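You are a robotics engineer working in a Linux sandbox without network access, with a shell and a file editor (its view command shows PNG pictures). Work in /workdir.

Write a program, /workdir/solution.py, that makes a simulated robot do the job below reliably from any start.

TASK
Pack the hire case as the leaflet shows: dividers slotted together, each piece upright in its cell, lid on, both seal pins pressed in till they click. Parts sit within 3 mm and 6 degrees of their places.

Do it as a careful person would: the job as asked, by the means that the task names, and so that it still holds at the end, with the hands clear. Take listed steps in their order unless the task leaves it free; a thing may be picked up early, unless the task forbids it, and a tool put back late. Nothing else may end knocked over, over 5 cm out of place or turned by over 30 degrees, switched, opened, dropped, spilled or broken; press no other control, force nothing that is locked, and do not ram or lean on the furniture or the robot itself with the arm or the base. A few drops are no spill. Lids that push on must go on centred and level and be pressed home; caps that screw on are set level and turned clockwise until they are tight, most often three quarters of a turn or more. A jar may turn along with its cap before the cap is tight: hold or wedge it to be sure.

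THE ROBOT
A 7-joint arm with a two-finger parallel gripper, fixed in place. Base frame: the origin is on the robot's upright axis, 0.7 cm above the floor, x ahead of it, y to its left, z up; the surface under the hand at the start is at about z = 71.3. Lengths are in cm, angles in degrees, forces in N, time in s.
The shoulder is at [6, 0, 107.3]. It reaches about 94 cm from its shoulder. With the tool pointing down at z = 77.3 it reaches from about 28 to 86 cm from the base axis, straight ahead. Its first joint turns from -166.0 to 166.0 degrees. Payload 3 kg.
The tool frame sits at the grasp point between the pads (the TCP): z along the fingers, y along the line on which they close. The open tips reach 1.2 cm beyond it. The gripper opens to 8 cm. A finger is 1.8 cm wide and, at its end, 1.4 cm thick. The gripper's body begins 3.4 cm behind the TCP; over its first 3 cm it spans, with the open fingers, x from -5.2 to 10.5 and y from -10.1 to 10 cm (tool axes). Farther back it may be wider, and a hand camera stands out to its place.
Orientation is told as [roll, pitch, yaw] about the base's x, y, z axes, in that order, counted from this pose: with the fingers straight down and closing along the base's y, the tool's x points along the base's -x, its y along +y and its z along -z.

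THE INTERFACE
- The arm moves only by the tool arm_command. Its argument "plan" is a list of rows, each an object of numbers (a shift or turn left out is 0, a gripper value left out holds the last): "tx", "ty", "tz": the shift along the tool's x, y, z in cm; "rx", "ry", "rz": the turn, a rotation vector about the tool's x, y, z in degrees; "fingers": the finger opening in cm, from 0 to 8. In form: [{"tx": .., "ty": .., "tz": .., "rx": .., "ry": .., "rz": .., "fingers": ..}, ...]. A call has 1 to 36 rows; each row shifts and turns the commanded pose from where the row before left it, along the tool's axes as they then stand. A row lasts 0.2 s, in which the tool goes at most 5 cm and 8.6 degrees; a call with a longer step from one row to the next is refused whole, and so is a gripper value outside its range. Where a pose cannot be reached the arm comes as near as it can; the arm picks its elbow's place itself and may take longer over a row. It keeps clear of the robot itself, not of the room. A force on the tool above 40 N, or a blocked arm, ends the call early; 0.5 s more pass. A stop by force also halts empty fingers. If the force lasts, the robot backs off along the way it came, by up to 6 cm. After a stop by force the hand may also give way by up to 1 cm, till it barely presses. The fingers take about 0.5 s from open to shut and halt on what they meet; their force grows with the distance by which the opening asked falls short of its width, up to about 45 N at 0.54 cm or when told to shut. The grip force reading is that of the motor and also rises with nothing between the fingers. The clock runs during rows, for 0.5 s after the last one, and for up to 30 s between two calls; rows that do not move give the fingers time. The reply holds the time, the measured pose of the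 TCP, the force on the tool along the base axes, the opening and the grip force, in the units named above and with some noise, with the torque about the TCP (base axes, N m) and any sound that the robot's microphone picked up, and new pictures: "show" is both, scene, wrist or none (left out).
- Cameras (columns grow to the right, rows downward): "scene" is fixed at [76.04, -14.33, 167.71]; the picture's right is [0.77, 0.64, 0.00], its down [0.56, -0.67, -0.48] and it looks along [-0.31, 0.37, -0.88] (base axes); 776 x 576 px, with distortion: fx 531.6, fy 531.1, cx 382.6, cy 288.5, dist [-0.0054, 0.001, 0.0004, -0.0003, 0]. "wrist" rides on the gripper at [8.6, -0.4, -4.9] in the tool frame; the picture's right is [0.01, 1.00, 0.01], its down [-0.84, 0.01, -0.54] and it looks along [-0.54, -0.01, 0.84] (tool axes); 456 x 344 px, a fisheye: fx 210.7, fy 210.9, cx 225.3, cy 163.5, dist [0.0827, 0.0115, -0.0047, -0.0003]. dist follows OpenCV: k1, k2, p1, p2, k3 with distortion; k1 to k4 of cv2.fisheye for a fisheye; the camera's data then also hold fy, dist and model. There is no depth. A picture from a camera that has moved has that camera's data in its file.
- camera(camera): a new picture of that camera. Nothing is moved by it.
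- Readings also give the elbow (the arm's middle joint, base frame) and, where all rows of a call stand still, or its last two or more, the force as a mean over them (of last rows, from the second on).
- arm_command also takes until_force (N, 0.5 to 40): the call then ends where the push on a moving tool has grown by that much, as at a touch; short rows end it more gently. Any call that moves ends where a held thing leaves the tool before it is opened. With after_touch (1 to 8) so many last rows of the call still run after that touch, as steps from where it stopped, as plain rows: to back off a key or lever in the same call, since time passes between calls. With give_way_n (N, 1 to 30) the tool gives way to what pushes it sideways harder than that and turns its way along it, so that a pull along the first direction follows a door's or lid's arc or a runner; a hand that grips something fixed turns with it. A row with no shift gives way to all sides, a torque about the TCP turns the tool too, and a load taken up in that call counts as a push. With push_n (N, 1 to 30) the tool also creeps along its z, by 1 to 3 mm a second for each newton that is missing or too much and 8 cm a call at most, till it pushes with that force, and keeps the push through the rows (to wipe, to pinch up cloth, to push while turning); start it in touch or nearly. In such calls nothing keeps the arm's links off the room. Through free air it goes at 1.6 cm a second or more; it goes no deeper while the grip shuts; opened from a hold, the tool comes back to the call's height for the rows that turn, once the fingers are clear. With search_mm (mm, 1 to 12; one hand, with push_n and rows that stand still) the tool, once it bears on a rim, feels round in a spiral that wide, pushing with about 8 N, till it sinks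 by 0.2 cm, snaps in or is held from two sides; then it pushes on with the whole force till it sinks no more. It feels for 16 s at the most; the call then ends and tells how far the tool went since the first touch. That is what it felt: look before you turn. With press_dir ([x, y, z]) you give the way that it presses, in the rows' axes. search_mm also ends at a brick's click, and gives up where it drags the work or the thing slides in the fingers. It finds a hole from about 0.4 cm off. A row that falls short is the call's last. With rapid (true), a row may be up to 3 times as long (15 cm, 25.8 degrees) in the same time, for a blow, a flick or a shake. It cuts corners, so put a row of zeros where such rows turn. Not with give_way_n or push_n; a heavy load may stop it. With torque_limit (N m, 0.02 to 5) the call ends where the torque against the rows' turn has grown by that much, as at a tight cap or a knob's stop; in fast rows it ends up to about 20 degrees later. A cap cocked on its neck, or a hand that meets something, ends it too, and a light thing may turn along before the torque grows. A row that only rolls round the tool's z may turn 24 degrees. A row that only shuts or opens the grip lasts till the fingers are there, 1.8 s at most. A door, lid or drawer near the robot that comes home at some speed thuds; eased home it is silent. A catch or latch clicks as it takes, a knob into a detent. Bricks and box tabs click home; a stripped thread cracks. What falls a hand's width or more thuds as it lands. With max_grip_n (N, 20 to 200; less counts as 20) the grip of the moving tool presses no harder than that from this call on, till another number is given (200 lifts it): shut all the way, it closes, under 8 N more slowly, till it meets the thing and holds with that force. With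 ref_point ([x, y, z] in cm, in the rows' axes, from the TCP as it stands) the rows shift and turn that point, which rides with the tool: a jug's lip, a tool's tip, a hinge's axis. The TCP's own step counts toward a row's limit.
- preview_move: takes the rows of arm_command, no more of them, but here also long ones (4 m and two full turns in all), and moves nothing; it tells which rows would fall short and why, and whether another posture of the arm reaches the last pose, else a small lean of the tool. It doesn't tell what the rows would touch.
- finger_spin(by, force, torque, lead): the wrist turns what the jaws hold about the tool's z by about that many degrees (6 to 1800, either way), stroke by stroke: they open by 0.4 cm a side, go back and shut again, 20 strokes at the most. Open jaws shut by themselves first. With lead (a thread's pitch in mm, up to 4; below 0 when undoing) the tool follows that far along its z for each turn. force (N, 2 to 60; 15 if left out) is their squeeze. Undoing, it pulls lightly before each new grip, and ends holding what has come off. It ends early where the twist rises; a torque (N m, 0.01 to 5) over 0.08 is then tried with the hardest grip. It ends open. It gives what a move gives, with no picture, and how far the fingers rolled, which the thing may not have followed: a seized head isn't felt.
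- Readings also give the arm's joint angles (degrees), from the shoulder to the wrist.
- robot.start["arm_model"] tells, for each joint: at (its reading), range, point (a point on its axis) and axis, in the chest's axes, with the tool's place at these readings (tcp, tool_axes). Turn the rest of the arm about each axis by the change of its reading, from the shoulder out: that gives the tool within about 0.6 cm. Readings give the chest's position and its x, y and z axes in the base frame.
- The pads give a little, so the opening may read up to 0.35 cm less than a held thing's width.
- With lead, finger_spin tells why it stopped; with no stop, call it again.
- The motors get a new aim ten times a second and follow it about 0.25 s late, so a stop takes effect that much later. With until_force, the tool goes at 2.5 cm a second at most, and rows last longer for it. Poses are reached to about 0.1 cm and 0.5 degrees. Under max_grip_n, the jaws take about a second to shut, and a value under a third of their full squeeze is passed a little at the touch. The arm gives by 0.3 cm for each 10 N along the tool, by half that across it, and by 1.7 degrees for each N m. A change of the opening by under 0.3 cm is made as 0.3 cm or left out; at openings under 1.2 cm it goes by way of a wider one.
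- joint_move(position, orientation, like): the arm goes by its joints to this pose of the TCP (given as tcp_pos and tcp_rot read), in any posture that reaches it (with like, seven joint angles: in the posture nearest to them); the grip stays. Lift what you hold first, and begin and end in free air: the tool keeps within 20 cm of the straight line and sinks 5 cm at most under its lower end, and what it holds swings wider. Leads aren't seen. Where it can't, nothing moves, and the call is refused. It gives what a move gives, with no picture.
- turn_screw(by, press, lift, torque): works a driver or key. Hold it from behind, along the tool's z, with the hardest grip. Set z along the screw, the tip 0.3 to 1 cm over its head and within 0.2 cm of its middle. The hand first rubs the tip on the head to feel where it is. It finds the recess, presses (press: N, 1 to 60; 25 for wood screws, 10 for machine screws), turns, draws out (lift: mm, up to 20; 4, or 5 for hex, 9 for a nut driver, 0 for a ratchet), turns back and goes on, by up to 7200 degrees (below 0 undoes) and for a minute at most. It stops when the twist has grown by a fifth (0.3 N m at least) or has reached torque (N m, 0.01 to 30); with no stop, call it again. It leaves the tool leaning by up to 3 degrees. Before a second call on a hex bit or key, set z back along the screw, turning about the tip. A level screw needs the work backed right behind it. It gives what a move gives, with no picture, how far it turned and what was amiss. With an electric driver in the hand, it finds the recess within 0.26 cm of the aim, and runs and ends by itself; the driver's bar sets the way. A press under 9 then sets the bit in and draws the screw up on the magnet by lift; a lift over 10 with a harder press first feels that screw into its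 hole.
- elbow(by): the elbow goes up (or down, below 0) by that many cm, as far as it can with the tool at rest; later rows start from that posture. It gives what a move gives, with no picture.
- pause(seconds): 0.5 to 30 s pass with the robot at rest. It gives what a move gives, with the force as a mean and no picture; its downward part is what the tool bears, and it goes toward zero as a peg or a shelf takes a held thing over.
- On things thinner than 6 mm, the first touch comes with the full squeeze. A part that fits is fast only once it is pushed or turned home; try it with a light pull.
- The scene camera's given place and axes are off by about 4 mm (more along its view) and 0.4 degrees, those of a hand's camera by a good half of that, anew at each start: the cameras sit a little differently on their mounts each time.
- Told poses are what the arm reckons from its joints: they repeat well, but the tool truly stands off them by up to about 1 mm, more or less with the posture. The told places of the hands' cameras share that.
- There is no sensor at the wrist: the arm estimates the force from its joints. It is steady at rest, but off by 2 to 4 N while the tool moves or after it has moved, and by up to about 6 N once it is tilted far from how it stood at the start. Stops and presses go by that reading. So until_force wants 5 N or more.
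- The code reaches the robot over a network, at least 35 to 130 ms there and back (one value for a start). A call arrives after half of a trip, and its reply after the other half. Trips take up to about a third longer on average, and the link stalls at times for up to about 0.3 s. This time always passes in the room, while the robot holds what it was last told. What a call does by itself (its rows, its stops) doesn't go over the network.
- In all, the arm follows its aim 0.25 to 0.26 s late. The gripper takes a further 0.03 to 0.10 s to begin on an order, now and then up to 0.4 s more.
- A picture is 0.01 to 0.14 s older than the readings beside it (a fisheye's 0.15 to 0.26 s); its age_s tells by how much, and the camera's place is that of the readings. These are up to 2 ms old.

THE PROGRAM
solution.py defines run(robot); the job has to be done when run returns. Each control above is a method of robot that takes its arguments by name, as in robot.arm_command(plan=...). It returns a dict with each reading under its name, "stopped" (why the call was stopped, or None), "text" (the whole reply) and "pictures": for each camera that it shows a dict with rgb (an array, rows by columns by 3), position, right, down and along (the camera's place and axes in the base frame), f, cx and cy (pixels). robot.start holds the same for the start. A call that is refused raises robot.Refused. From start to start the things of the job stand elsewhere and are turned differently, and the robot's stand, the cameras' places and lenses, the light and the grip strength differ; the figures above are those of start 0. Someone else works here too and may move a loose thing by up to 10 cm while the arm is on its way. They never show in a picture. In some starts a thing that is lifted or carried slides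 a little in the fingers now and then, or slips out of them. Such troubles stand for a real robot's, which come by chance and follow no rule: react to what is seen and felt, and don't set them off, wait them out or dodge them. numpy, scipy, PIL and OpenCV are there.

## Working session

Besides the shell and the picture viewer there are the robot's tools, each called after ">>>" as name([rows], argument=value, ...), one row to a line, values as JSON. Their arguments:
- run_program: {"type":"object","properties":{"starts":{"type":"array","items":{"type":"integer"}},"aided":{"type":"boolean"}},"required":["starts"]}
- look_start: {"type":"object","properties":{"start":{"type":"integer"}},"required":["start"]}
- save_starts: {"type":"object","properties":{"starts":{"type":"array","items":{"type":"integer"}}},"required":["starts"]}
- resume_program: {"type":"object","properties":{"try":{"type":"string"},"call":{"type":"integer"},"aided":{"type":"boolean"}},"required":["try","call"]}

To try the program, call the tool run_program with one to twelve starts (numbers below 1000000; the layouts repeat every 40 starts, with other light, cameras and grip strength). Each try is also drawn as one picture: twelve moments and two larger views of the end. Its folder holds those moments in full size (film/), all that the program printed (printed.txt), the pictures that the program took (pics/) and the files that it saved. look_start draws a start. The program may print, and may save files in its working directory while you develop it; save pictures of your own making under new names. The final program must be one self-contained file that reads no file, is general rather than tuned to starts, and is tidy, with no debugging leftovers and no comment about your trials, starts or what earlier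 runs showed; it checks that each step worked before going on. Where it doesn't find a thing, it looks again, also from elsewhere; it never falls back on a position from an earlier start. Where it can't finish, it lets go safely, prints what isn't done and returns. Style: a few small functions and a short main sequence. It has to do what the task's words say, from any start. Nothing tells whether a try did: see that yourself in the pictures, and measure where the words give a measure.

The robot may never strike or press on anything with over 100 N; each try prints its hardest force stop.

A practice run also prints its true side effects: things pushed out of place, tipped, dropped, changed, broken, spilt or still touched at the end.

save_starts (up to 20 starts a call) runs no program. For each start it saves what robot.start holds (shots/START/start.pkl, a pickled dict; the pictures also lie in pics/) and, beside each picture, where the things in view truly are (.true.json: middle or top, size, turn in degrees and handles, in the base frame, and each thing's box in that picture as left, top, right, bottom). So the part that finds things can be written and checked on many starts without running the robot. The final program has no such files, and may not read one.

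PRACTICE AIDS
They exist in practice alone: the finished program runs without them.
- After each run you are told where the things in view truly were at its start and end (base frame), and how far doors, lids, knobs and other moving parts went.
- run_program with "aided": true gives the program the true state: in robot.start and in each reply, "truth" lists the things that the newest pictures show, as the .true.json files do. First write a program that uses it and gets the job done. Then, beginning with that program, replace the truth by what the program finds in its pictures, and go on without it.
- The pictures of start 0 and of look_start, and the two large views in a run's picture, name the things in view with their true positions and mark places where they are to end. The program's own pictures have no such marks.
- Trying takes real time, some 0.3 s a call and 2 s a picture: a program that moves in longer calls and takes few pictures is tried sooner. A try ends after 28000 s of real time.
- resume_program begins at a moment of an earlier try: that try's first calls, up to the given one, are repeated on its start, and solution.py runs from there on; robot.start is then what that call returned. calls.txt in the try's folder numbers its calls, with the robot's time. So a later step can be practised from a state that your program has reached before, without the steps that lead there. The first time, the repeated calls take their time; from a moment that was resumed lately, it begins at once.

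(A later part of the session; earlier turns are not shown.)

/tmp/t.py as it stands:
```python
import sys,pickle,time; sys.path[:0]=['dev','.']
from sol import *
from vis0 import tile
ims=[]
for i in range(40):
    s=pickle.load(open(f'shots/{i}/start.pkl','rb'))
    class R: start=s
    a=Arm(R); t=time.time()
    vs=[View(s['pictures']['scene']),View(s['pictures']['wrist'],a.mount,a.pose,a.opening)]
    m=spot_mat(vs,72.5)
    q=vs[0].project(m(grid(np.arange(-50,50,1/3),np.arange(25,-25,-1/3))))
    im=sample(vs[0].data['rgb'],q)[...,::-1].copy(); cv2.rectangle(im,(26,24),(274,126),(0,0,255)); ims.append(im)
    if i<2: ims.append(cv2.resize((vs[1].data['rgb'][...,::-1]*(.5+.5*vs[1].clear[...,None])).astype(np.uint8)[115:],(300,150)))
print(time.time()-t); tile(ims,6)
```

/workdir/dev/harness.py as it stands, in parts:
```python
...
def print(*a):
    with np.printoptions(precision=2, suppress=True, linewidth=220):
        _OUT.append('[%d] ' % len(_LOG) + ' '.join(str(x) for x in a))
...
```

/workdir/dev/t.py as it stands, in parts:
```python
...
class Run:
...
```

```bash
cd /workdir && for s in 0 4 5 6; do echo "== $s"; cut -c1-220 runs/014_start$s/out.txt | head -120; done
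```

```text
== 0
[9] case [44.12 32.03 71.89] 0.9656715787878488 0.948744769874477 [-0.05 -0.11 -0.2  -0.11  0.19 -0.45] leaflet [ 6.31 23.63 -0.49]
[15] floor [0.   0.   0.05] [0.1, 0.1, 2.8]
[16] case [44.12 32.03 71.94] 0.9637667967583979 0.9544658493870403 [-0.01 -0.06 -0.2  -0.02  0.11 -0.38] mat [-2.48 -4.16  0.  ]
[19] store [-27.71   2.55  -0.11] [(23.4, array([-29.35, -11.3 ]), np.float64(0.97)), (23.4, array([-29.35,  -8.81]), np.float64(0.94)), (17.4, array([-29.35, -18.83]), np.float64(0.65)), (17.4, array([-29.36, -13.81]), 
[21] divider 23.4 grasp [-1.68  0.    3.11] 0.75 relook [0.05 0.02 0.  ] 0.97
[35]   down [ 0.1   0.   -0.03] [0.   0.   0.01] 0.29
[39]   seen [-0.02 -0.03 -0.04] [ 0.   -0.25 -0.02] 0.95
[41] divider 23.4 grasp [1.68 0.   3.11] 1.0 relook [0.01 0.03 0.  ] 0.97
[55]   down [0.09 0.05 1.4 ] [-0.    0.1   0.03] 0.14
[59]   seen [-0.08  0.03 -0.03] [ 0.   -0.12 -0.03] 0.94
[61] divider 17.4 grasp [0.   0.   3.11] 1.6 relook [-0.01  0.02  0.  ] 0.97
[75]   down [ 0.07  0.01 -0.05] [-0.1   0.1  -0.28] 0.29
[79]   seen [-0.03 -0.07 -0.03] [-0.   -0.1  -0.02] 1.0
[81] divider 17.4 grasp [-8.08  0.    3.71] 1.6 relook [-0.01  0.02  0.  ] 0.97
[95]   down [ 0.01 -0.02  1.51] [-0.1   0.2  -0.26] 0.2
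[99]   seen [ 0.03 -0.11 -0.03] [-0.   -0.11  0.13] 1.0
[101] divider 17.4 grasp [0.   0.   3.11] 1.6 relook [-0.    0.02  0.  ] 1.0
[115]   down [-0.02  0.04  0.  ] [ 0.    0.1  -0.38] 0.29
[119]   seen [ 0.02 -0.04 -0.01] [-0.   -0.12 -0.11] 1.0
[125] cups [('sa', 24.5, -3.2, 0, 0.8), ('vo', 18.9, -14.0, 0, 0.75), ('sa', 28.3, -18.5, 0, 0.7), ('sa', 39.9, -13.9, 9, 0.69), ('vo', 41.7, 4.0, 0, 0.68), ('sa', 36.8, 12.3, 15, 0.66), ('vo', 19.6, 9.9, 0, 0.66), ('vo'
[127] votive glass [ 41.83 -21.08  -0.6 ] 0 grasp [54. 43.  0. -0.] 2.6 relook [-0.05 -0.04] 0.59
[136]   down [ 0.    0.03 -0.04] [-0.    0.   -0.38] 4.29
[139]   seen [-0.   -0.08] 0.99
[141] votive glass [ 18.87 -14.07   0.  ] 0 grasp [42. 48.  0. -0.] 2.6 relook [-0.02 -0.01] 0.58
[150]   down [ 0.04 -0.08  0.  ] [ 0.04 -0.14 -0.45] 4.03
[153]   seen [0.13 0.02] 0.93
[155] votive glass [19.71  9.93  0.  ] 0 grasp [64. 52.  0. -0.] 2.6 relook [-0.01 -0.  ] 0.54
[164]   down [ 0.08 -0.04 -0.02] [-0.07  0.12 -0.11] 4.21
[167]   seen [-0.01 -0.04] 0.98
[169] votive glass [41.68  3.99 -0.6 ] 0 grasp [71. 56.  0. -0.] 2.6 relook [ 0.   -0.03] 0.6
[178]   down [ 0.04 -0.03 -0.08] [ 0.   -0.   -0.12] 4.23
[181]   seen [0.03 0.05] 0.96
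[183] shot glass [11.15 13.78 -0.29] 8 grasp [66. 44. -2.  8.] 2.6 relook [0.03 0.06] 0.49
[192]   down [ 0.09 -0.01  0.  ] [ 0.07 -0.12 -0.01] 4.32
[195]   seen [ 0.1  -0.21] 0.92
[203]   down [-0.01 -0.12 -0.02] [-0.1   0.   -0.23] 4.32
[206]   seen [0.07 0.05] 0.88
[208] shot glass [33.06  6.77  0.  ] 0 grasp [68. 49.  0. -0.] 2.6 relook [0.02 0.03] 0.69
[217]   down [ 0.06 -0.08 -0.01] [-0.15 -0.26 -0.11] 4.32
[220]   seen [ 0.09 -0.04] 0.92
[222] shot glass [  5.3  -21.9   -0.16] 9 grasp [28. 49. -8.  1.] 2.6 relook [-0.04 -0.04] 0.46
[231]   down [ 0.07 -0.04  0.09] [-0.04 -0.19 -0.05] 4.35
[234]   seen [0.06 0.05] 0.98
[236] shot glass [ -6.04 -21.67  -0.33] 9 grasp [27. 26. -7.  4.] 2.6 relook [-0.11  0.09] 0.44
[245]   down [ 0.07 -0.01 -0.07] [-0.22 -0.24 -0.19] 4.06
[248]   seen [0.18 0.01] 0.88
[256]   down [-0.03 -0.09  0.  ] [-0.1   0.   -0.16] 4.03
[259]   seen [0.08 0.  ] 0.98
[261] sauce pot [ 28.29 -18.44   0.  ] 0 grasp [45. 46.  0. -0.] 2.6 relook [-0.09 -0.04] 0.56
[270]   down [ 0.04 -0.06  0.  ] [-0.21 -0.07 -0.27] 4.18
[273]   seen [-0.03 -0.06] 0.95
[275] sauce pot [24.45 -3.28  0.  ] 0 grasp [55. 47.  0. -0.] 2.6 relook [-0.02 -0.06] 0.66
[284]   down [ 0.04 -0.09 -0.03] [ 0.1   0.17 -0.13] 4.23
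[287]   seen [-0.04 -0.01] 0.88
[289] sauce pot [ 39.83 -13.94  -0.28] 9 grasp [58. 52.  5.  7.] 2.6 relook [-0.08  0.  ] 0.53
[298]   down [ 0.04 -0.04 -0.02] [-0.18  0.03 -0.22] 4.03
[301]   seen [ 0.32 -0.34] 0.79
[309]   down [-0.02 -0.09 -0.  ] [-0.    0.    0.06] 4.06
[312]   seen [-0.04  0.07] 0.97
[314] sauce pot [36.79 12.33 -0.09] 15 grasp [75. 48.  2.  2.] 2.6 relook [ 0.03 -0.05] 0.59
[323]   down [ 0.03 -0.04  0.04] [-0.14  0.08 -0.08] 4.32
[326]   seen [-0.04  0.09] 0.96
[330] lid [-27.8    2.67  -0.18] 4 0.6 0.88
[345]   down [-0.06 -0.08 -0.07] [ 0.1   0.22 -0.07] 1.3
[349]   lid on [ 0.08  0.09 -0.08] [0.81 0.06 0.05] 0.88
[352] pin [  7.18 -14.33   0.96] 35 90 0.99
[353]   grasp [ 0.6  -0.22 -0.23] [ 27.23  37.04  73.5   37.77   9.19 -11.86] 3.8 1.6 2.8
[362]   down [-0.04  0.01 -0.04] [-0.47  0.03  0.1 ] 3.68
[367] pin [28.94 -5.93  0.96] -179 90 1.0
[368]   relook [ 0.   -0.08 -0.  ] [0.35 0.   0.  ] 1.0
[374]   in hand [-0.17 -0.03  0.05] [-0.18  2.34 -0.  ] 1.0 [ 56.79  50.46  77.66 -86.82 -39.84  -2.21]
[377]   down [-0.02 -0.03  1.28] [-0.08 -0.1  -0.1 ] 1.88
[377] TROUBLE the pin doesn't go into its hole
[381]   down [-0.   -0.   -0.05] [-0.27  0.2  -0.26] 1.88
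[385]   seen [ 0.01 -0.28  0.27] 0.07
[389] pin [29.   -5.92  0.96] -179 90 1.0
[390]   grasp [0.5 0.  0.6] [  8.02  54.58  73.4  128.02   0.    -0.  ] 2.0 1.6 0.0
[399]   down [-0.03  0.04 -0.11] [-0.37 -0.    0.1 ] 1.86
[403] pin [29.03 -5.73  0.96] 180 90 1.0
[404]   relook [ 0.   -0.08 -0.04] [0.04 0.   0.  ] 1.0
[410]   in hand [-0.16 -0.03  0.05] [-0.09  1.94 -0.  ] 0.94 [ 56.81  50.46  77.65 -86.85 -40.24  -2.22]
[413]   down [ 0.05 -0.03  0.5 ] [-0.   -0.2  -0.07] 1.88
[416]   seen [ 0.09 -0.06  0.65] 1.0
[420]   pressed [ 0.1  -0.04 -0.05] snap stopped in row 18: the force on the tool changed by as much as was asked; the commanded pose now lies on the row's line, as far along as the tool got
[425] pin [ 12.1  -17.74   0.96] 154 89 1.0
[426]   grasp [0.6  0.   0.61] [18.5  35.84 73.51 90.61 15.    0.16] 2.0 1.6 0.8
[435]   down [-0.03  0.02  0.01] [-0.57  0.13 -0.11] 1.86
[439] pin [28.94 -5.74  0.96] 180 90 1.0
[440]   relook [ 0.   -0.06  0.  ] [0.46 0.   0.  ] 1.0
[446]   in hand [-0.15 -0.02 -0.01] [-0.11  1.94  0.  ] 0.97 [ 23.78  53.15  77.69 111.18  37.58  14.56]
[449]   down [ 0.04 -0.02  0.72] [-0.15  0.4  -0.24] 1.88
[452]   seen [ 0.07 -0.03  0.78] 1.0
[456]   pressed [-0.04 -0.08 -0.02] snap stopped in row 19: the force on the tool changed by as much as was asked; the commanded pose now lies on the row's line, as far along as the tool got
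[458] DONE
cpu 18 calls 458 pics 115
== 4
[9] case [46.26 49.75 72.63] 0.973826428512568 0.8795811518324608 [-0.1   0.17  0.49  0.44 -0.   -0.  ] leaflet [ 2.73 20.   -1.23]
[15] floor [ 0.    0.   -0.08] [-0.1, 0.1, 2.2]
[16] case [46.26 49.74 72.55] 0.9733505316990954 0.8916299559471366 [-0.13  0.12  0.57  0.4   0.02  0.12] mat [-2.82 -4.33  0.  ]
[19] store [-31.75   8.15  -0.12] [(23.4, array([-29.93, -12.3 ]), np.float64(0.95)), (23.4, array([-29.61,  -8.91]), np.float64(0.96)), (17.4, array([-29.61, -16.47]), np.float64(1.0)), (17.4, array([-28.76, -14.7 ]), n
[21] divider 23.4 grasp [-1.79  0.    3.15] 1.6 relook [-0.02  0.03  0.  ] 0.94
[35]   down [-0.03  0.05 -0.03] [-0.1   0.1  -0.06] 0.29
[39]   seen [-0.04  0.01 -0.04] [ 0.   -0.02  0.03] 0.92
[41] divider 23.4 grasp [-8.99  0.    3.15] 1.6 relook [ 0.02 -0.01  0.  ] 1.0
[55]   down [ 0.11  0.03 -0.07] [ 0.    0.1  -0.05] 0.29
[59]   seen [ 0.05  0.04 -0.05] [ 0.    0.03 -0.05] 0.96
[61] divider 17.4 grasp [0.   0.   3.15] 0.75 relook [-0.06  0.01  0.  ] 0.93
[75]   down [-0.06  0.01 -0.02] [-0.3   0.1   0.09] 0.29
[79]   seen [ 0.02  0.02 -0.07] [ 0.   -0.08  0.26] 1.0
[81] divider 17.4 grasp [-8.77  0.    3.75] 1.6 relook [-0.02  0.03  0.  ] 0.93
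[95]   down [0.02 0.03 1.49] [-0.1  -0.2   0.04] 0.18
[99]   seen [ 0.01  0.   -0.01] [ 0.   -0.04  0.01] 1.0
[101] divider 17.4 grasp [0.   0.   3.15] 1.6 relook [0.02 0.02 0.  ] 1.0
[115]   down [-0.06  0.06 -0.01] [-0.1   0.1   0.11] 0.29
[119]   seen [ 0.03 -0.01 -0.04] [-0.    0.08  0.34] 1.0
[125] cups [('sa', 9.5, -14.6, 0, 0.77), ('sa', 20.6, 3.7, 0, 0.76), ('vo', 24.4, -8.1, 0, 0.71), ('vo', 17.3, -19.2, 0, 0.69), ('vo', 33.4, 13.4, 10, 0.65), ('sa', 25.1, -18.7, 0, 0.65), ('vo', 42.2, 0.6, 0, 0.63), ('sh
[127] votive glass [42.22  0.57 -0.6 ] 0 grasp [74. 44.  0. -0.] 2.6 relook [ 0.01 -0.02] 0.67
[136]   down [-0.03  0.03 -0.05] [ 0.15  0.26 -0.03] 4.39
[139]   seen [-0.04 -0.09] 0.92
[141] votive glass [24.35 -8.13  0.  ] 0 grasp [59. 48.  0. -0.] 2.6 relook [ 0.03 -0.02] 0.54
[150]   down [ 0.02  0.03 -0.02] [ 0.19 -0.05  0.21] 4.16
[153]   seen [ 0.11 -0.01] 0.95
[155] votive glass [ 17.31 -19.28   0.  ] 0 grasp [46. 59.  0. -0.] 2.6 relook [ 0.01 -0.04] 0.48
[164]   down [-0.05  0.1  -0.04] [ 0.1   0.1  -0.25] 4.19
[167]   seen [-0.09  0.  ] 0.99
[169] votive glass [33.38 13.38 -0.33] 10 grasp [ 83.  33.  12. -14.] 2.6 relook [0.04 0.11] 0.66
[178]   down [ 0.04 -0.   -0.1 ] [-0.16  0.19 -0.18] 4.21
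[181]   seen [0.1  0.07] 0.97
[183] shot glass [28.19  1.91  0.  ] 0 grasp [70. 48.  0. -0.] 2.6 relook [-0.04  0.03] 0.51
[192]   down [-0.04  0.02 -0.03] [-0.1   0.03 -0.22] 4.29
[195]   seen [-0.   -0.01] 0.9
[197] shot glass [ 33.46 -18.57   0.  ] 0 grasp [53. 61.  0. -0.] 2.6 relook [-0.03 -0.08] 0.5
[206]   down [-0.03  0.05 -0.05] [ 0.15  0.17 -0.02] 4.37
[209]   seen [0.06 0.03] 0.86
[211] shot glass [ 41.59 -20.02  -0.6 ] 0 grasp [57. 38.  0. -0.] 2.6 relook [0.07 0.02] 0.56
[220]   down [-0.04  0.03 -0.04] [ 0.21  0.07 -0.18] 4.34
[223]   seen [ 0.03 -0.08] 0.92
[225] shot glass [-1.5  14.32 -0.6 ] 0 grasp [78. 24.  0. -0.] 2.6 relook [0.03 0.05] 0.46
[234]   down [-0.    0.02 -0.05] [ 0.03  0.1  -0.04] 4.19
[237]   seen [ 0.03 -0.03] 0.98
[239] sauce pot [41.78 -8.37 -0.6 ] 0 grasp [67. 47.  0. -0.] 2.6 relook [ 0.05 -0.04] 0.62
[248]   down [-0.04 -0.01 -0.07] [-0.    0.   -0.16] 4.39
[251]   seen [-0.03 -0.13] 0.95
[253] sauce pot [20.57  3.7   0.  ] 0 grasp [69. 42.  0. -0.] 2.6 relook [0.02 0.  ] 0.64
[262]   down [-0.05 -0.08 -0.02] [ 0.22  0.04 -0.37] 4.24
[265]   seen [ 0.08 -0.06] 0.99
[267] sauce pot [  9.4  -14.63   0.  ] 0 grasp [49. 49.  0. -0.] 2.6 relook [ 0.05 -0.  ] 0.57
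[276]   down [-0.05 -0.03 -0.01] [-0.2  -0.1  -0.22] 4.08
[279]   seen [ 0.06 -0.05] 0.96
[281] sauce pot [ 25.06 -18.8    0.  ] 0 grasp [49. 38.  0. -0.] 2.6 relook [-0.04 -0.09] 0.64
[290]   down [-0.02  0.08  0.  ] [ 0.17 -0.1  -0.17] 4.11
[293]   seen [-0.15  0.04] 0.98
[297] lid [-31.72   8.47  -0.18] -87 0.5 0.84
[312]   down [ 0.01 -0.02 -0.07] [ 0.    0.07 -0.12] 1.3
[316]   lid on [ 0.05  0.01 -0.11] [-1.09  0.16 -0.02] 0.86
[319] pin [ 10.51 -23.86   0.37] -164 90 0.94
[320]   grasp [0.5 0.  0.6] [ 39.24  39.99  73.42 113.14   0.    -0.  ] 2.0 1.6 0.0
[329]   down [-0.1  -0.03  0.01] [-0.12  0.1   0.1 ] 1.9
[333] pin [29.21 -6.16  0.97] 180 90 0.98
[334]   relook [ 0.   -0.04 -0.04] [0.49 0.   0.  ] 0.98
[340]   in hand [-0.32 -0.05 -0.02] [-0.44  1.95 -0.  ] 0.91 [ 63.87  66.47  78.28 -92.15 -40.07   1.5 ]
[343]   down [-0.07  0.02  0.52] [ 0.    0.2  -0.22] 1.9
[346]   seen [0.11 0.04 0.74] 1.0
[350]   pressed [-0.12 -0.02 -0.04] snap stopped in row 19: the force on the tool changed by as much as was asked; the commanded pose now lies on the row's line, as far along as the tool got
[357] pin [ 4.82 18.92  0.37] 24 90 0.55
[357] TROUBLE the hand has no room
[359]   seen [-0.27  0.04  1.25] 0.05
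[365] pin [ 4.82 18.93  0.37] 23 90 0.61
[365] TROUBLE the hand has no room
[367]   seen [-0.19  0.07  1.14] 0.05
[373] pin [ 4.83 18.93  0.37] 24 90 0.67
[373] TROUBLE the hand has no room
[375]   seen [-0.17  0.09  1.12] 0.07
[381] pin [ 4.81 18.93  0.37] 23 90 0.83
[381] TROUBLE the hand has no room
[383]   seen [-0.19  0.09  1.15] 0.02
[389] pin [ 4.84 18.96  0.37] 24 90 0.63
[389] TROUBLE the hand has no room
[391]   seen [-0.22  0.06  1.19] 0.02
Traceback (most recent call last):
  File "solution.py", line 1553, in run
    _run(_Spy(robot))
    ~~~~^^^^^^^^^^^^^
  File "solution.py", line 1525, in run
    seal_case(bench)
    ~~~~~~~~~^^^^^^^
  File "solution.py", line 1496, in seal_case
    persist(bench, bring_pin, pin_is_in, side)
    ~~~~~~~^^^^^^^^^^^^^^^^^^^^^^^^^^^^^^^^^^^
  File "solution.py", line 1516, in persist
    raise Trouble(reason)
<run_path>.Trouble: the hand has no room

cpu 18 calls 391 pics 128
== 5
[9] case [47.62 47.09 72.54] 1.0065066955238604 0.8798328108672936 [-0.03 -0.1  -0.12 -0.13  0.1  -0.33] leaflet [-12.11  16.19  -1.14]
[15] floor [0.   0.   0.01] [-1.0, -0.5, 1.5]
[16] case [47.61 47.09 72.55] 1.0032718595036432 0.882201203783319 [ 0.04 -0.11 -0.03 -0.14 -0.03 -0.24] mat [-2.88 -4.37  0.  ]
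[19] store [-28.79   2.76  -0.11] [(23.4, array([-30.57, -11.7 ]), np.float64(0.97)), (23.4, array([-30.58,  -9.1 ]), np.float64(0.93)), (17.4, array([-31.99, -13.87]), np.float64(0.96)), (17.4, array([-28.58, -19.79]), 
[21] divider 23.4 grasp [-1.54  0.    3.26] 0.75 relook [0.03 0.02 0.  ] 0.98
[35]   down [ 0.01 -0.02 -0.02] [ 0.1 -0.  -0. ] 0.29
[39]   seen [-0.08 -0.04 -0.02] [-0.   -0.19  0.19] 0.96
[41] divider 23.4 grasp [9.04 0.   3.26] 1.6 relook [-0.04 -0.02  0.  ] 0.98
[55]   down [-0.02  0.04 -0.02] [ 0.1  -0.1   0.09] 0.29
[59]   seen [-0.02 -0.   -0.01] [-0.   -0.13  0.23] 0.96
[61] divider 17.4 grasp [6.33 0.   3.26] 1.6 relook [-0.07 -0.03  0.  ] 0.97
[75]   down [-0.05 -0.02 -0.03] [-0.    0.1   0.08] 0.29
[79]   seen [-0.01 -0.03  0.04] [-0.   -0.1   0.39] 1.0
[81] divider 17.4 grasp [0.   0.   3.26] 1.0 relook [ 0.25 -0.09  0.  ] 0.94
[91]   caught [-0.22 -0.02  4.57]
[92]   caught [-0.01 -0.    4.5 ]
[95]   down [ 0.02 -0.06  2.96] [ 0.   -0.3   0.21] 0.29
[104]   down [ 0.   -0.02  2.9 ] [-0.2  -0.    0.11] 0.29
[104] TROUBLE the divider doesn't go in
[107]   down [ 0.02 -0.05  0.98] [-0.1   0.1   0.26] 0.29
[112]   seen [-0.02 -0.07  1.09] [ 0.   -0.64 -0.86] 0.22
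[115] store [-28.76   2.82  -0.17] [(17.4, array([-28.1 , -19.88]), np.float64(0.57)), (17.4, array([-30.57, -16.9 ]), np.float64(1.0))]
[117] divider 17.4 grasp [0.   0.   3.26] 1.0 relook [-0.07 -0.01  0.  ] 1.0
[131]   down [-0.13 -0.13 -0.03] [-0.    0.1   0.09] 0.29
[135]   seen [ 0.07  0.1  -0.  ] [ 0.   -0.07  0.38] 1.0
[137] divider 17.4 grasp [0.   0.   3.26] 1.6 relook [-0.3  -0.03  0.  ] 0.95
[147]   caught [-0.24 -0.02  4.42]
[148]   caught [ 0.01 -0.03  4.42]
[151]   down [-0.01  0.    2.45] [-0.1  -0.2   0.08] 0.29
[160]   down [-0.04  0.03  2.47] [ 0.2  -0.1   0.33] 0.29
[160] TROUBLE the divider doesn't go in
[163]   down [-0.07 -0.07  1.3 ] [ 0.1  -0.1   0.12] 0.29
[168]   seen [-0.02  0.27  1.09] [ 0.   -1.88  0.14] 0.2
[171] store [-28.74   2.96  -0.16] [(17.4, array([-27.67, -19.96]), np.float64(0.52))]
[173] divider 17.4 grasp [0.   0.   3.26] 1.6 relook [0.   0.01 0.  ] 0.92
[183]   caught [-0.34 -0.    4.58]
[184]   caught [-0.16  0.01  4.48]
[185]   caught [-0.08  0.01  4.25]
[187]   down [-0.32 -0.    2.5 ] [-0.    1.9   0.28] 0.29
[196]   down [-0.35  0.04  2.4 ] [0.1  1.6  0.33] 0.29
[196] TROUBLE the divider doesn't go in
[199]   down [0.01 0.25 1.48] [1.9  0.3  0.23] 0.29
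[204]   seen [-0.06 -0.18  1.13] [ 0.   -2.42 -0.52] 0.2
[207] store [-28.76   2.88  -0.16] [(17.4, array([-25.83, -19.98]), np.float64(0.79))]
[209] divider 17.4 grasp [0.   0.   3.26] 1.6 relook [ 0.03 -0.02  0.  ] 1.0
[223]   down [-0.38  0.03  3.69] [-0.01  2.3   0.27] 0.29
[231]   caught [-0.25  0.06  3.67]
[232]   down [-0.29  0.07  3.62] [0.19 2.2  0.31] 0.29
[232] TROUBLE the divider doesn't go in
[235]   down [0.14 0.3  1.41] [2.1  0.2  0.04] 0.29
[240]   seen [-0.03 -0.15  1.13] [ 0.   -0.81  0.04] 0.23
[243] store [-28.77   2.92  -0.16] [(17.4, array([-25.72, -19.66]), np.float64(0.54))]
[245] divider 17.4 grasp [0.   0.   3.26] 1.6 relook [-0.42 -0.08  0.  ] 0.97
[259]   down [-0.32 -0.02  0.77] [-0.2   2.2   0.08] 0.29
[263]   seen [ 0.03 -0.03 -0.04] [ 0.   -0.   -0.21] 1.0
[269] cups [('sa', 28.1, -18.0, 0, 0.71), ('sa', 39.5, -14.6, 0, 0.69), ('vo', 28.8, -3.5, 0, 0.66), ('sa', 35.8, 1.2, 0, 0.65), ('vo', 26.5, 10.8, 0, 0.62), ('vo', -5.9, -20.7, 0, 0.61), ('sa', 35.6, -6.6, 0, 0.6), ('vo
[271] votive glass [26.51 10.76  0.  ] 0 grasp [77. 47.  0. -0.] 2.6 relook [-0.05 -0.  ] 0.52
[280]   down [0.3  0.16 0.01] [ 0.99 -1.71  0.26] 4.5
[283]   seen [-0.    0.14] 0.93
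[285] votive glass [ -5.89 -20.74   0.  ] 0 grasp [43. 47.  0. -0.] 2.6 relook [-0.19  0.05] 0.65
[289] TROUBLE the hand has no room
[292]   down [0.33 0.13 0.  ] [ 1.07 -1.68  0.35] 4.42
[296]   seen [-0.42 -0.51] 0.32
[302] cups [('sa', 39.5, -14.7, 0, 0.72), ('sa', 28.1, -18.1, 0, 0.72), ('vo', 28.8, -3.6, 0, 0.71), ('sa', 35.6, -6.7, 0, 0.66), ('sa', 35.8, 1.1, 0, 0.64), ('vo', -5.8, -20.7, 0, 0.6), ('vo', 39.8, 11.8, 0, 0.54), ('sh
[304] votive glass [ -5.84 -20.67   0.  ] 0 grasp [43. 48.  0. -0.] 2.6 relook [-0.17  0.08] 0.64
[313]   down [0.22 0.3  0.03] [ 1.67 -1.21  0.14] 4.38
[316]   seen [-0.1   0.16] 0.92
[324]   down [ 0.17 -0.27  0.02] [-1.4  -1.    0.27] 4.35
[327]   seen [-0.08  0.15] 0.96
[329] votive glass [28.81 -3.62  0.  ] 0 grasp [65. 83.  0. -0.] 2.6 relook [-0.1  -0.05] 0.71
[338]   down [0.24 0.24 0.03] [ 1.55 -1.14  0.15] 4.58
[341]   seen [-0.02  0.11] 0.99
[343] votive glass [39.78 11.87 -0.6 ] 0 grasp [ 83.  25.   6. -14.] 2.6 relook [-0.02  0.32] 0.34
[343] TROUBLE the votive glass has moved
[345]   seen [0.01 0.49] 0.24
[351] cups [('sa', 28.1, -18.0, 0, 0.73), ('sa', 39.5, -14.6, 0, 0.71), ('sa', 35.8, 1.2, 0, 0.66), ('sa', 35.6, -6.6, 0, 0.66), ('vo', 39.4, 11.6, 0, 0.53), ('sh', 18.6, 12.0, 0, 0.49), ('sh', 10.7, -20.0, 0, 0.47), ('s
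[353] votive glass [39.43 11.55  0.  ] 0 grasp [ 83.  40.  10. -11.] 2.6 relook [ 0.06 -0.08] 0.55
[362]   down [-0.01  0.34  0.1 ] [1.92 0.32 0.19] 4.46
[365]   seen [-0.06  0.44] 0.98
[373]   down [ 0.1  -0.41  0.03] [-1.7  -1.    0.23] 4.46
[376]   seen [0.12 0.16] 0.97
[384]   down [0.43 0.12 0.02] [ 1.1  -1.5   0.32] 4.45
[387]   track [-0.13  0.18  0.  ] 0.27 0.77
[387]   seen [0.37 0.14] 0.99
[395]   down [0.45 0.1  0.05] [ 1.3  -1.7   0.46] 4.45
[398]   seen [0.26 0.31] 0.97
[406]   down [0.35 0.14 0.03] [ 1.31 -1.6   0.52] 4.45
[409]   seen [0.2  0.24] 0.95
[417]   down [0.37 0.05 0.06] [ 1.1  -1.6   0.29] 4.45
[419] TROUBLE the votive glass doesn't stay in the middle of its cell
[421]   seen [0.26 0.23] 0.95
[429]   down [0.41 0.13 0.01] [ 1.1  -1.4   0.47] 4.42
[432]   track [-0.1   0.08  0.  ] 0.18 0.74
[432]   seen [0.2  0.19] 0.96
[440]   down [0.43 0.1  0.03] [ 1.2  -1.5   0.19] 4.42
[443]   seen [0.19 0.29] 0.95
[451]   down [0.42 0.06 0.03] [ 1.3  -1.5   0.21] 4.42
[454]   seen [0.19 0.23] 0.95
[462]   down [0.33 0.08 0.04] [ 1.2  -1.3   0.38] 4.4
[465]   seen [0.14 0.21] 0.96
[471] cups [('sa', 28.3, -18.6, 0, 0.78), ('sa', 39.6, -15.4, 0, 0.67), ('sa', 36.1, 0.5, 0, 0.65), ('sa', 35.8, -7.3, 0, 0.64), ('sh', 20.0, 1.3, 0, 0.48), ('sh', 19.0, 11.4, 0, 0.48), ('sh', 42.4, -1.0, 0, 0.48), ('sh'
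[473] shot glass [19.03 11.44  0.  ] 0 grasp [76. 41.  0. -0.] 2.6 relook [ 0.05 -0.02] 0.49
[482]   down [ 0.39  0.05 -0.04] [ 0.53 -1.9   0.41] 4.38
[485]   seen [0.06 0.06] 0.82
[487] shot glass [ 10.82 -20.43   0.  ] 0 grasp [44. 40.  0. -0.] 2.6 relook [-0.22  0.05] 0.34
[487] TROUBLE the shot glass has moved
[489]   seen [-0.35  0.38] 0.37
[495] cups [('sa', 28.2, -18.7, 0, 0.78), ('sa', 39.6, -15.4, 0, 0.66), ('sa', 36.1, 0.4, 0, 0.63), ('sa', 35.8, -7.4, 0, 0.63), ('sh', 19.9, 1.3, 0, 0.48), ('sh', 42.4, -1.0, 0, 0.44), ('sh', 10.8, -20.4, 0, 0.41)]
[497] shot glass [ 10.75 -20.43   0.  ] 0 grasp [44. 40.  0. -0.] 2.6 relook [-0.14  0.07] 0.38
[501] TROUBLE the hand has no room
[504]   down [0.49 0.07 0.02] [ 1.   -1.3   0.56] 4.42
[508]   seen [0.62 0.42] 0.39
[514] cups [('sa', 28.1, -18.7, 0, 0.73), ('sa', 39.6, -15.5, 0, 0.71), ('sa', 36.0, 0.4, 0, 0.67), ('sa', 35.8, -7.4, 0, 0.67), ('sh', 42.4, -1.1, 0, 0.5), ('sh', 19.9, 1.2, 0, 0.47), ('sh', 10.8, -20.2, 0, 0.42)]
[516] shot glass [ 10.79 -20.25   0.  ] 0 grasp [44. 40.  0. -0.] 2.6 relook [-0.11  0.13] 0.39
[525]   down [0.46 0.08 0.03] [ 0.94 -1.9   0.16] 4.5
[528]   seen [-0.1   0.05] 0.8
[530] shot glass [19.86  1.14  0.  ] 0 grasp [67. 44.  0. -0.] 2.6 relook [-0.01  0.01] 0.44
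[539]   down [ 0.46  0.01 -0.  ] [ 0.58 -1.7   0.32] 4.22
[542]   track [-0.32 -0.58  0.  ] -0.8 0.73
[542]   seen [0.18 0.31] 0.84
== 6
[9] case [38.87 37.43 72.07] 1.0310920996788664 0.9392670157068063 [ 0.32  0.06 -0.61 -0.11  0.22 -0.35] leaflet [-11.54  20.51  -0.67]
[15] floor [ 0.    0.   -0.06] [-0.9, -0.7, 0.1]
[16] case [38.87 37.43 72.01] 1.027913802515735 0.9482001755926251 [ 0.32  0.07 -0.46 -0.01  0.19 -0.22] mat [-2.72 -4.5   0.  ]
[19] store [-29.5    2.67  -0.17] [(23.4, array([-31.33,  -9.45]), np.float64(0.98)), (23.4, array([-31.32, -12.12]), np.float64(0.95)), (17.4, array([-31.3 , -14.78]), np.float64(1.0)), (17.4, array([-31.3 , -17.45]), n
[21] divider 23.4 grasp [-1.53  0.    3.36] 1.0 relook [0.01 0.03 0.  ] 0.97
[35]   down [-0.09  0.04 -0.02] [ 0.   -0.1   0.01] 0.3
[39]   seen [-0.04 -0.04  0.  ] [ 0.   -0.02  0.01] 0.96
[41] divider 23.4 grasp [1.53 0.   3.36] 1.0 relook [0.02 0.04 0.  ] 0.97
[55]   down [-0.05  0.04 -0.02] [-0.1  -0.1   0.05] 0.3
[59]   seen [-0.06 -0.02 -0.04] [ 0.   -0.08  0.11] 0.94
[61] divider 17.4 grasp [0.   0.   3.36] 1.0 relook [-0.05  0.01  0.  ] 1.0
[75]   down [-0.01 -0.11 -0.04] [-0.2   0.1   0.03] 0.3
[79]   seen [-0.01  0.12 -0.03] [-0.   -0.    0.17] 1.0
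[81] divider 17.4 grasp [0.   0.   3.36] 1.6 relook [-0.04  0.02  0.  ] 0.97
[95]   down [ 0.03 -0.08 -0.05] [-0.2   0.1  -0.09] 0.3
[99]   seen [-0.03  0.09 -0.01] [ 0.    0.1  -0.02] 1.0
[102] store [-29.45   2.87  -0.18] []
[102] TROUBLE no such divider stands ready
[105]   seen [-0.03 -0.    1.03] [-0.   -0.07 -0.  ] 0.14
[108] store [-29.43   2.92  -0.18] []
[108] TROUBLE no such divider stands ready
[111]   seen [-0.02  0.13  1.07] [-0.   -0.13  0.15] 0.15
[114] store [-29.43   2.92  -0.2 ] []
[114] TROUBLE no such divider stands ready
[117]   seen [-0.03  0.11  1.07] [-0.   -1.1   0.12] 0.17
[120] store [-29.41   2.93  -0.2 ] []
[120] TROUBLE no such divider stands ready
[123]   seen [-0.02  0.08  1.03] [-0.   -0.52 -0.11] 0.15
[126] store [-29.42   2.93  -0.2 ] []
[126] TROUBLE no such divider stands ready
[129]   seen [-0.02 -0.12  1.06] [-0.   -0.66  0.18] 0.18
Traceback (most recent call last):
  File "solution.py", line 1553, in run
    _run(_Spy(robot))
    ~~~~^^^^^^^^^^^^^
  File "solution.py", line 1522, in run
    pack_dividers(bench)
    ~~~~~~~~~~~~~^^^^^^^
  File "solution.py", line 1227, in pack_dividers
    persist(bench, bring_divider, divider_is_in, *place)
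    ~~~~~~~^^^^^^^^^^^^^^^^^^^^^^^^^^^^^^^^^^^^^^^^^^^^^
  File "solution.py", line 1516, in persist
    raise Trouble(reason)
<run_path>.Trouble: no such divider stands ready

cpu 8 calls 129 pics 56
```

View /workdir/start0/pics/000_scene.png

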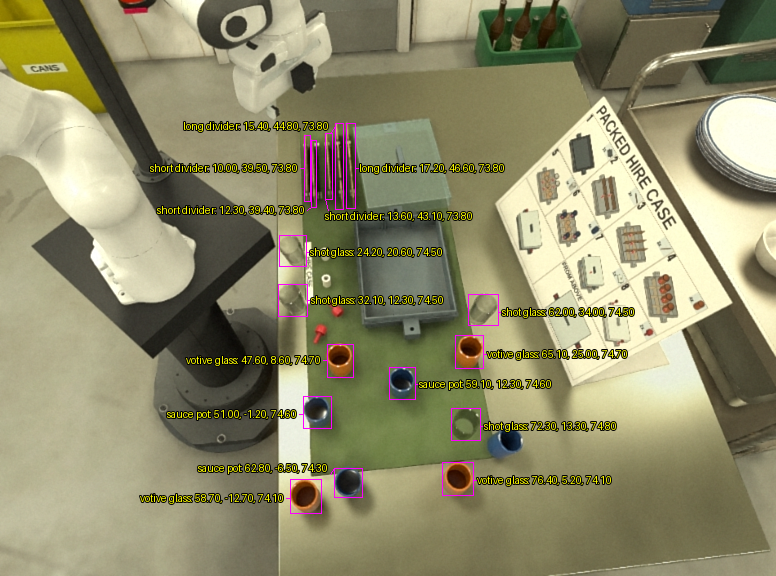

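```bash
cd /workdir && cat > /tmp/q.py <<'E'
exec(open('dev/t.py').read())
r=Run('014_start5')
for i in (90,91,92,93,147,148,182,183,184,185,186,187):
    n,kw,o,st=r.L[i]
    P=kw['plan']
    print(i,len(P),{k:round(v,3) for k,v in P[0].items()},o['tcp_pos'],o['tcp_rot'],o['ft_force'],o['stopped'])
print(r.L[184][2]['text'])
print(r.L[184][2].keys())
print([l[2] for l in r.L if l[0]=='preview_move'][0])
E
python3 /tmp/q.py
```

```text
90 6 {'tx': 0.016, 'ty': 0.0, 'tz': 0.216, 'rx': 0.0, 'ry': 0.0, 'rz': 0.0} [43.22, 51.24, 80.78] [-0.1, -3.6, 46.6] [0.9, 0.0, 1.5] stopped in row 6: the force on the tool changed by as much as was asked; the commanded pose now lies on the row's line, as far along as the tool got
91 3 {'tx': 0.111, 'ty': -0.0, 'tz': 0.141, 'rx': 0.0, 'ry': 0.0, 'rz': 0.0} [43.07, 51.05, 80.71] [-0.1, -4.1, 46.6] [0.9, -1.4, 2.0] stopped in row 3: the force on the tool changed by as much as was asked; the commanded pose now lies on the row's line, as far along as the tool got
92 4 {'tx': 0.003, 'ty': -0.0, 'tz': 0.189, 'rx': -0.0, 'ry': 1.0, 'rz': -0.0} [43.17, 51.15, 79.97] [0.0, 0.3, 46.6] [-2.1, -1.5, 5.4] None
93 2 {'tx': -0.024, 'ty': 0.0, 'tz': 0.175, 'rx': 0.0, 'ry': 0.0, 'rz': 0.0} [43.19, 51.19, 79.78] [0.0, 0.6, 46.6] [-1.3, -2.0, 6.1] None
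147 2 {'tx': 0.16, 'ty': -0.0, 'tz': 0.14, 'rx': 0.0, 'ry': 0.0, 'rz': 0.0} [51.81, 42.72, 80.53] [0.0, -3.9, 46.5] [-0.4, 0.9, 0.4] stopped in row 2: the force on the tool changed by as much as was asked; the commanded pose now lies on the row's line, as far along as the tool got
148 3 {'tx': 0.021, 'ty': -0.0, 'tz': 0.236, 'rx': 0.0, 'ry': 1.333, 'rz': -0.0} [51.89, 42.77, 79.85] [0.0, 0.3, 46.4] [1.2, -0.7, 4.7] None
182 6 {'tx': 0.015, 'ty': 0.0, 'tz': 0.216, 'rx': 0.0, 'ry': 0.0, 'rz': 0.0} [52.05, 43.02, 80.73] [-0.1, -3.5, 46.6] [0.2, -1.4, -0.1] stopped in row 6: the force on the tool changed by as much as was asked; the commanded pose now lies on the row's line, as far along as the tool got
183 3 {'tx': 0.11, 'ty': -0.0, 'tz': 0.147, 'rx': 0.0, 'ry': 0.0, 'rz': 0.0} [51.94, 42.88, 80.63] [-0.1, -3.5, 46.5] [0.3, -0.6, 0.9] stopped in row 3: the force on the tool changed by as much as was asked; the commanded pose now lies on the row's line, as far along as the tool got
184 4 {'tx': 0.014, 'ty': -0.0, 'tz': 0.208, 'rx': 0.0, 'ry': 1.0, 'rz': -0.0} [51.93, 42.87, 80.4] [-0.1, -2.3, 46.6] [0.3, 0.3, 2.1] stopped in row 3: the force on the tool changed by as much as was asked; the commanded pose now lies on the row's line, as far along as the tool got
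185 4 {'tx': -0.013, 'ty': -0.0, 'tz': 0.234, 'rx': 0.0, 'ry': 0.0, 'rz': 0.0} [52.06, 43.02, 79.88] [-0.1, -1.1, 46.6] [1.4, 0.1, 6.4] None
186 23 {'tx': -0.0, 'ty': 0.0, 'tz': 0.191, 'rx': 0.0, 'ry': 0.0, 'rz': 0.0} [52.11, 43.07, 78.65] [0.0, -1.8, 46.6] [0.7, -0.3, 1.9] stopped in row 9: the force on the tool changed by as much as was asked; the commanded pose now lies on the row's line, as far along as the tool got
187 9 {'tx': 0.004, 'ty': 0.0, 'tz': -2.225, 'rx': 0.0, 'ry': 0.0, 'rz': 0.0} [47.35, 46.9, 89.52] [-0.1, -1.8, 46.6] [-0.7, -1.0, 1.3] None
clock: 411.4
tcp_pos: [51.93, 42.87, 80.4]
tcp_rot: [-0.1, -2.3, 46.6]
ft_force: [0.3, 0.3, 2.1]
wrist_torque: [0.06, 0.15, 0.04]
width: 0.29
grasp_force: 38.4
joint angles: [37.4, 35.8, 5.6, 110.7, -6.0, 31.5, 0.4]
elbow: [25.49, 15.9, 128.1]
joints allow a turn about the tool's z of: [150.0, -240.0]
chest position: [-0.01, 0.01, 107.31]
chest axes: [[1.0, 0.0, 0.0], [0.0, 1.0, 0.0], [0.0, 0.0, 1.0]]
stopped in row 3: the force on the tool changed by as much as was asked; the commanded pose now lies on the row's line, as far along as the tool got
dict_keys(['stopped', 'text', 'clock', 'tcp_pos', 'tcp_rot', 'ft_force', 'wrist_torque', 'width', 'grasp_force', 'joint angles', 'elbow', "joints allow a turn about the tool's z of", 'chest position', 'chest axes', 'stopped in row 3', 'truth', 'pictures'])
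{'stopped': None, 'text': 'every row is in reach', 'every row is in reach': '', 'truth': [{'name': 'long divider', 'centre': [17.5, 59.8, 74.5], 'size': [23.5, 0.3, 3.9], 'yaw': 136.0, 'tilt': 0, 'foot_top_z': [72.5, 76.4]}, {'name': 'long divider', 'centre': [19.3, 61.7, 74.5], 'size': [23.5, 0.3, 3.9], 'yaw': 136.0, 'tilt': 0, 'foot_top_z': [72.5, 76.4]}, {'name': 'short divider', 'centre': [13.8, 52.0, 74.5], 'size': [17.5, 0.3, 3.9], 'yaw': 130.0, 'tilt': 0, 'foot_top_z': [72.5, 76.4]}, {'name': 'short divider', 'centre': [13.9, 56.0, 74.5], 'size': [17.5, 0.3, 3.9], 'yaw': -50.0, 'tilt': 0, 'foot_top_z': [72.5, 76.4]}, {'name': 'short divider', 'centre': [14.9, 59.2, 74.5], 'size': [17.5, 0.3, 3.9], 'yaw': 133.0, 'tilt': 0, 'foot_top_z': [72.5, 76.4]}, {'name': 'shot glass', 'centre': [63.1, 34.7, 75.6], 'size': [4.6, 4.6, 6.0], 'yaw': -172.0, 'tilt': 0, 'foot_top_z': [72.5, 78.6]}, {'name': 'shot glass', 'centre': [41.4, 25.1, 75.6], 'size': [4.6, 4.6, 6.0], 'yaw': 41.0, 'tilt': 0, 'foot_top_z': [72.5, 78.6]}, {'name': 'shot glass', 'centre': [69.4, 42.7, 75.6], 'size': [4.6, 4.6, 6.0], 'yaw': -135.0, 'tilt': 0, 'foot_top_z': [72.5, 78.6]}, {'name': 'shot glass', 'centre': [77.9, 17.7, 75.0], 'size': [4.6, 4.6, 6.0], 'yaw': 139.0, 'tilt': 0, 'foot_top_z': [72.0, 78.0]}, {'name': 'votive glass', 'centre': [28.9, 36.2, 75.5], 'size': [4.6, 4.6, 5.8], 'yaw': 45.0, 'tilt': 0, 'foot_top_z': [72.5, 78.4]}, {'name': 'votive glass', 'centre': [65.9, 24.5, 75.5], 'size': [4.6, 4.6, 5.8], 'yaw': -29.0, 'tilt': 0, 'foot_top_z': [72.5, 78.4]}, {'name': 'votive glass', 'centre': [74.3, 36.5, 75.5], 'size': [4.6, 4.6, 5.8], 'yaw': 157.0, 'tilt': 0, 'foot_top_z': [72.5, 78.4]}, {'name': 'votive glass', 'centre': [84.1, 28.1, 75.5], 'size': [4.6, 4.6, 5.8], 'yaw': -85.0, 'tilt': 0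, 'foot_top_z': [72.5, 78.4]}, {'name': 'sauce pot', 'centre': [66.0, 9.1, 75.4], 'size': [4.6, 4.6, 5.6], 'yaw': 144.0, 'tilt': 0, 'foot_top_z': [72.5, 78.2]}, {'name': 'sauce pot', 'centre': [68.8, 17.6, 75.4], 'size': [4.6, 4.6, 5.6], 'yaw': -39.0, 'tilt': 0, 'foot_top_z': [72.5, 78.2]}, {'name': 'sauce pot', 'centre': [74.3, 23.1, 75.4], 'size': [4.6, 4.6, 5.6], 'yaw': 67.0, 'tilt': 0, 'foot_top_z': [72.5, 78.2]}], 'pictures': {}}
```

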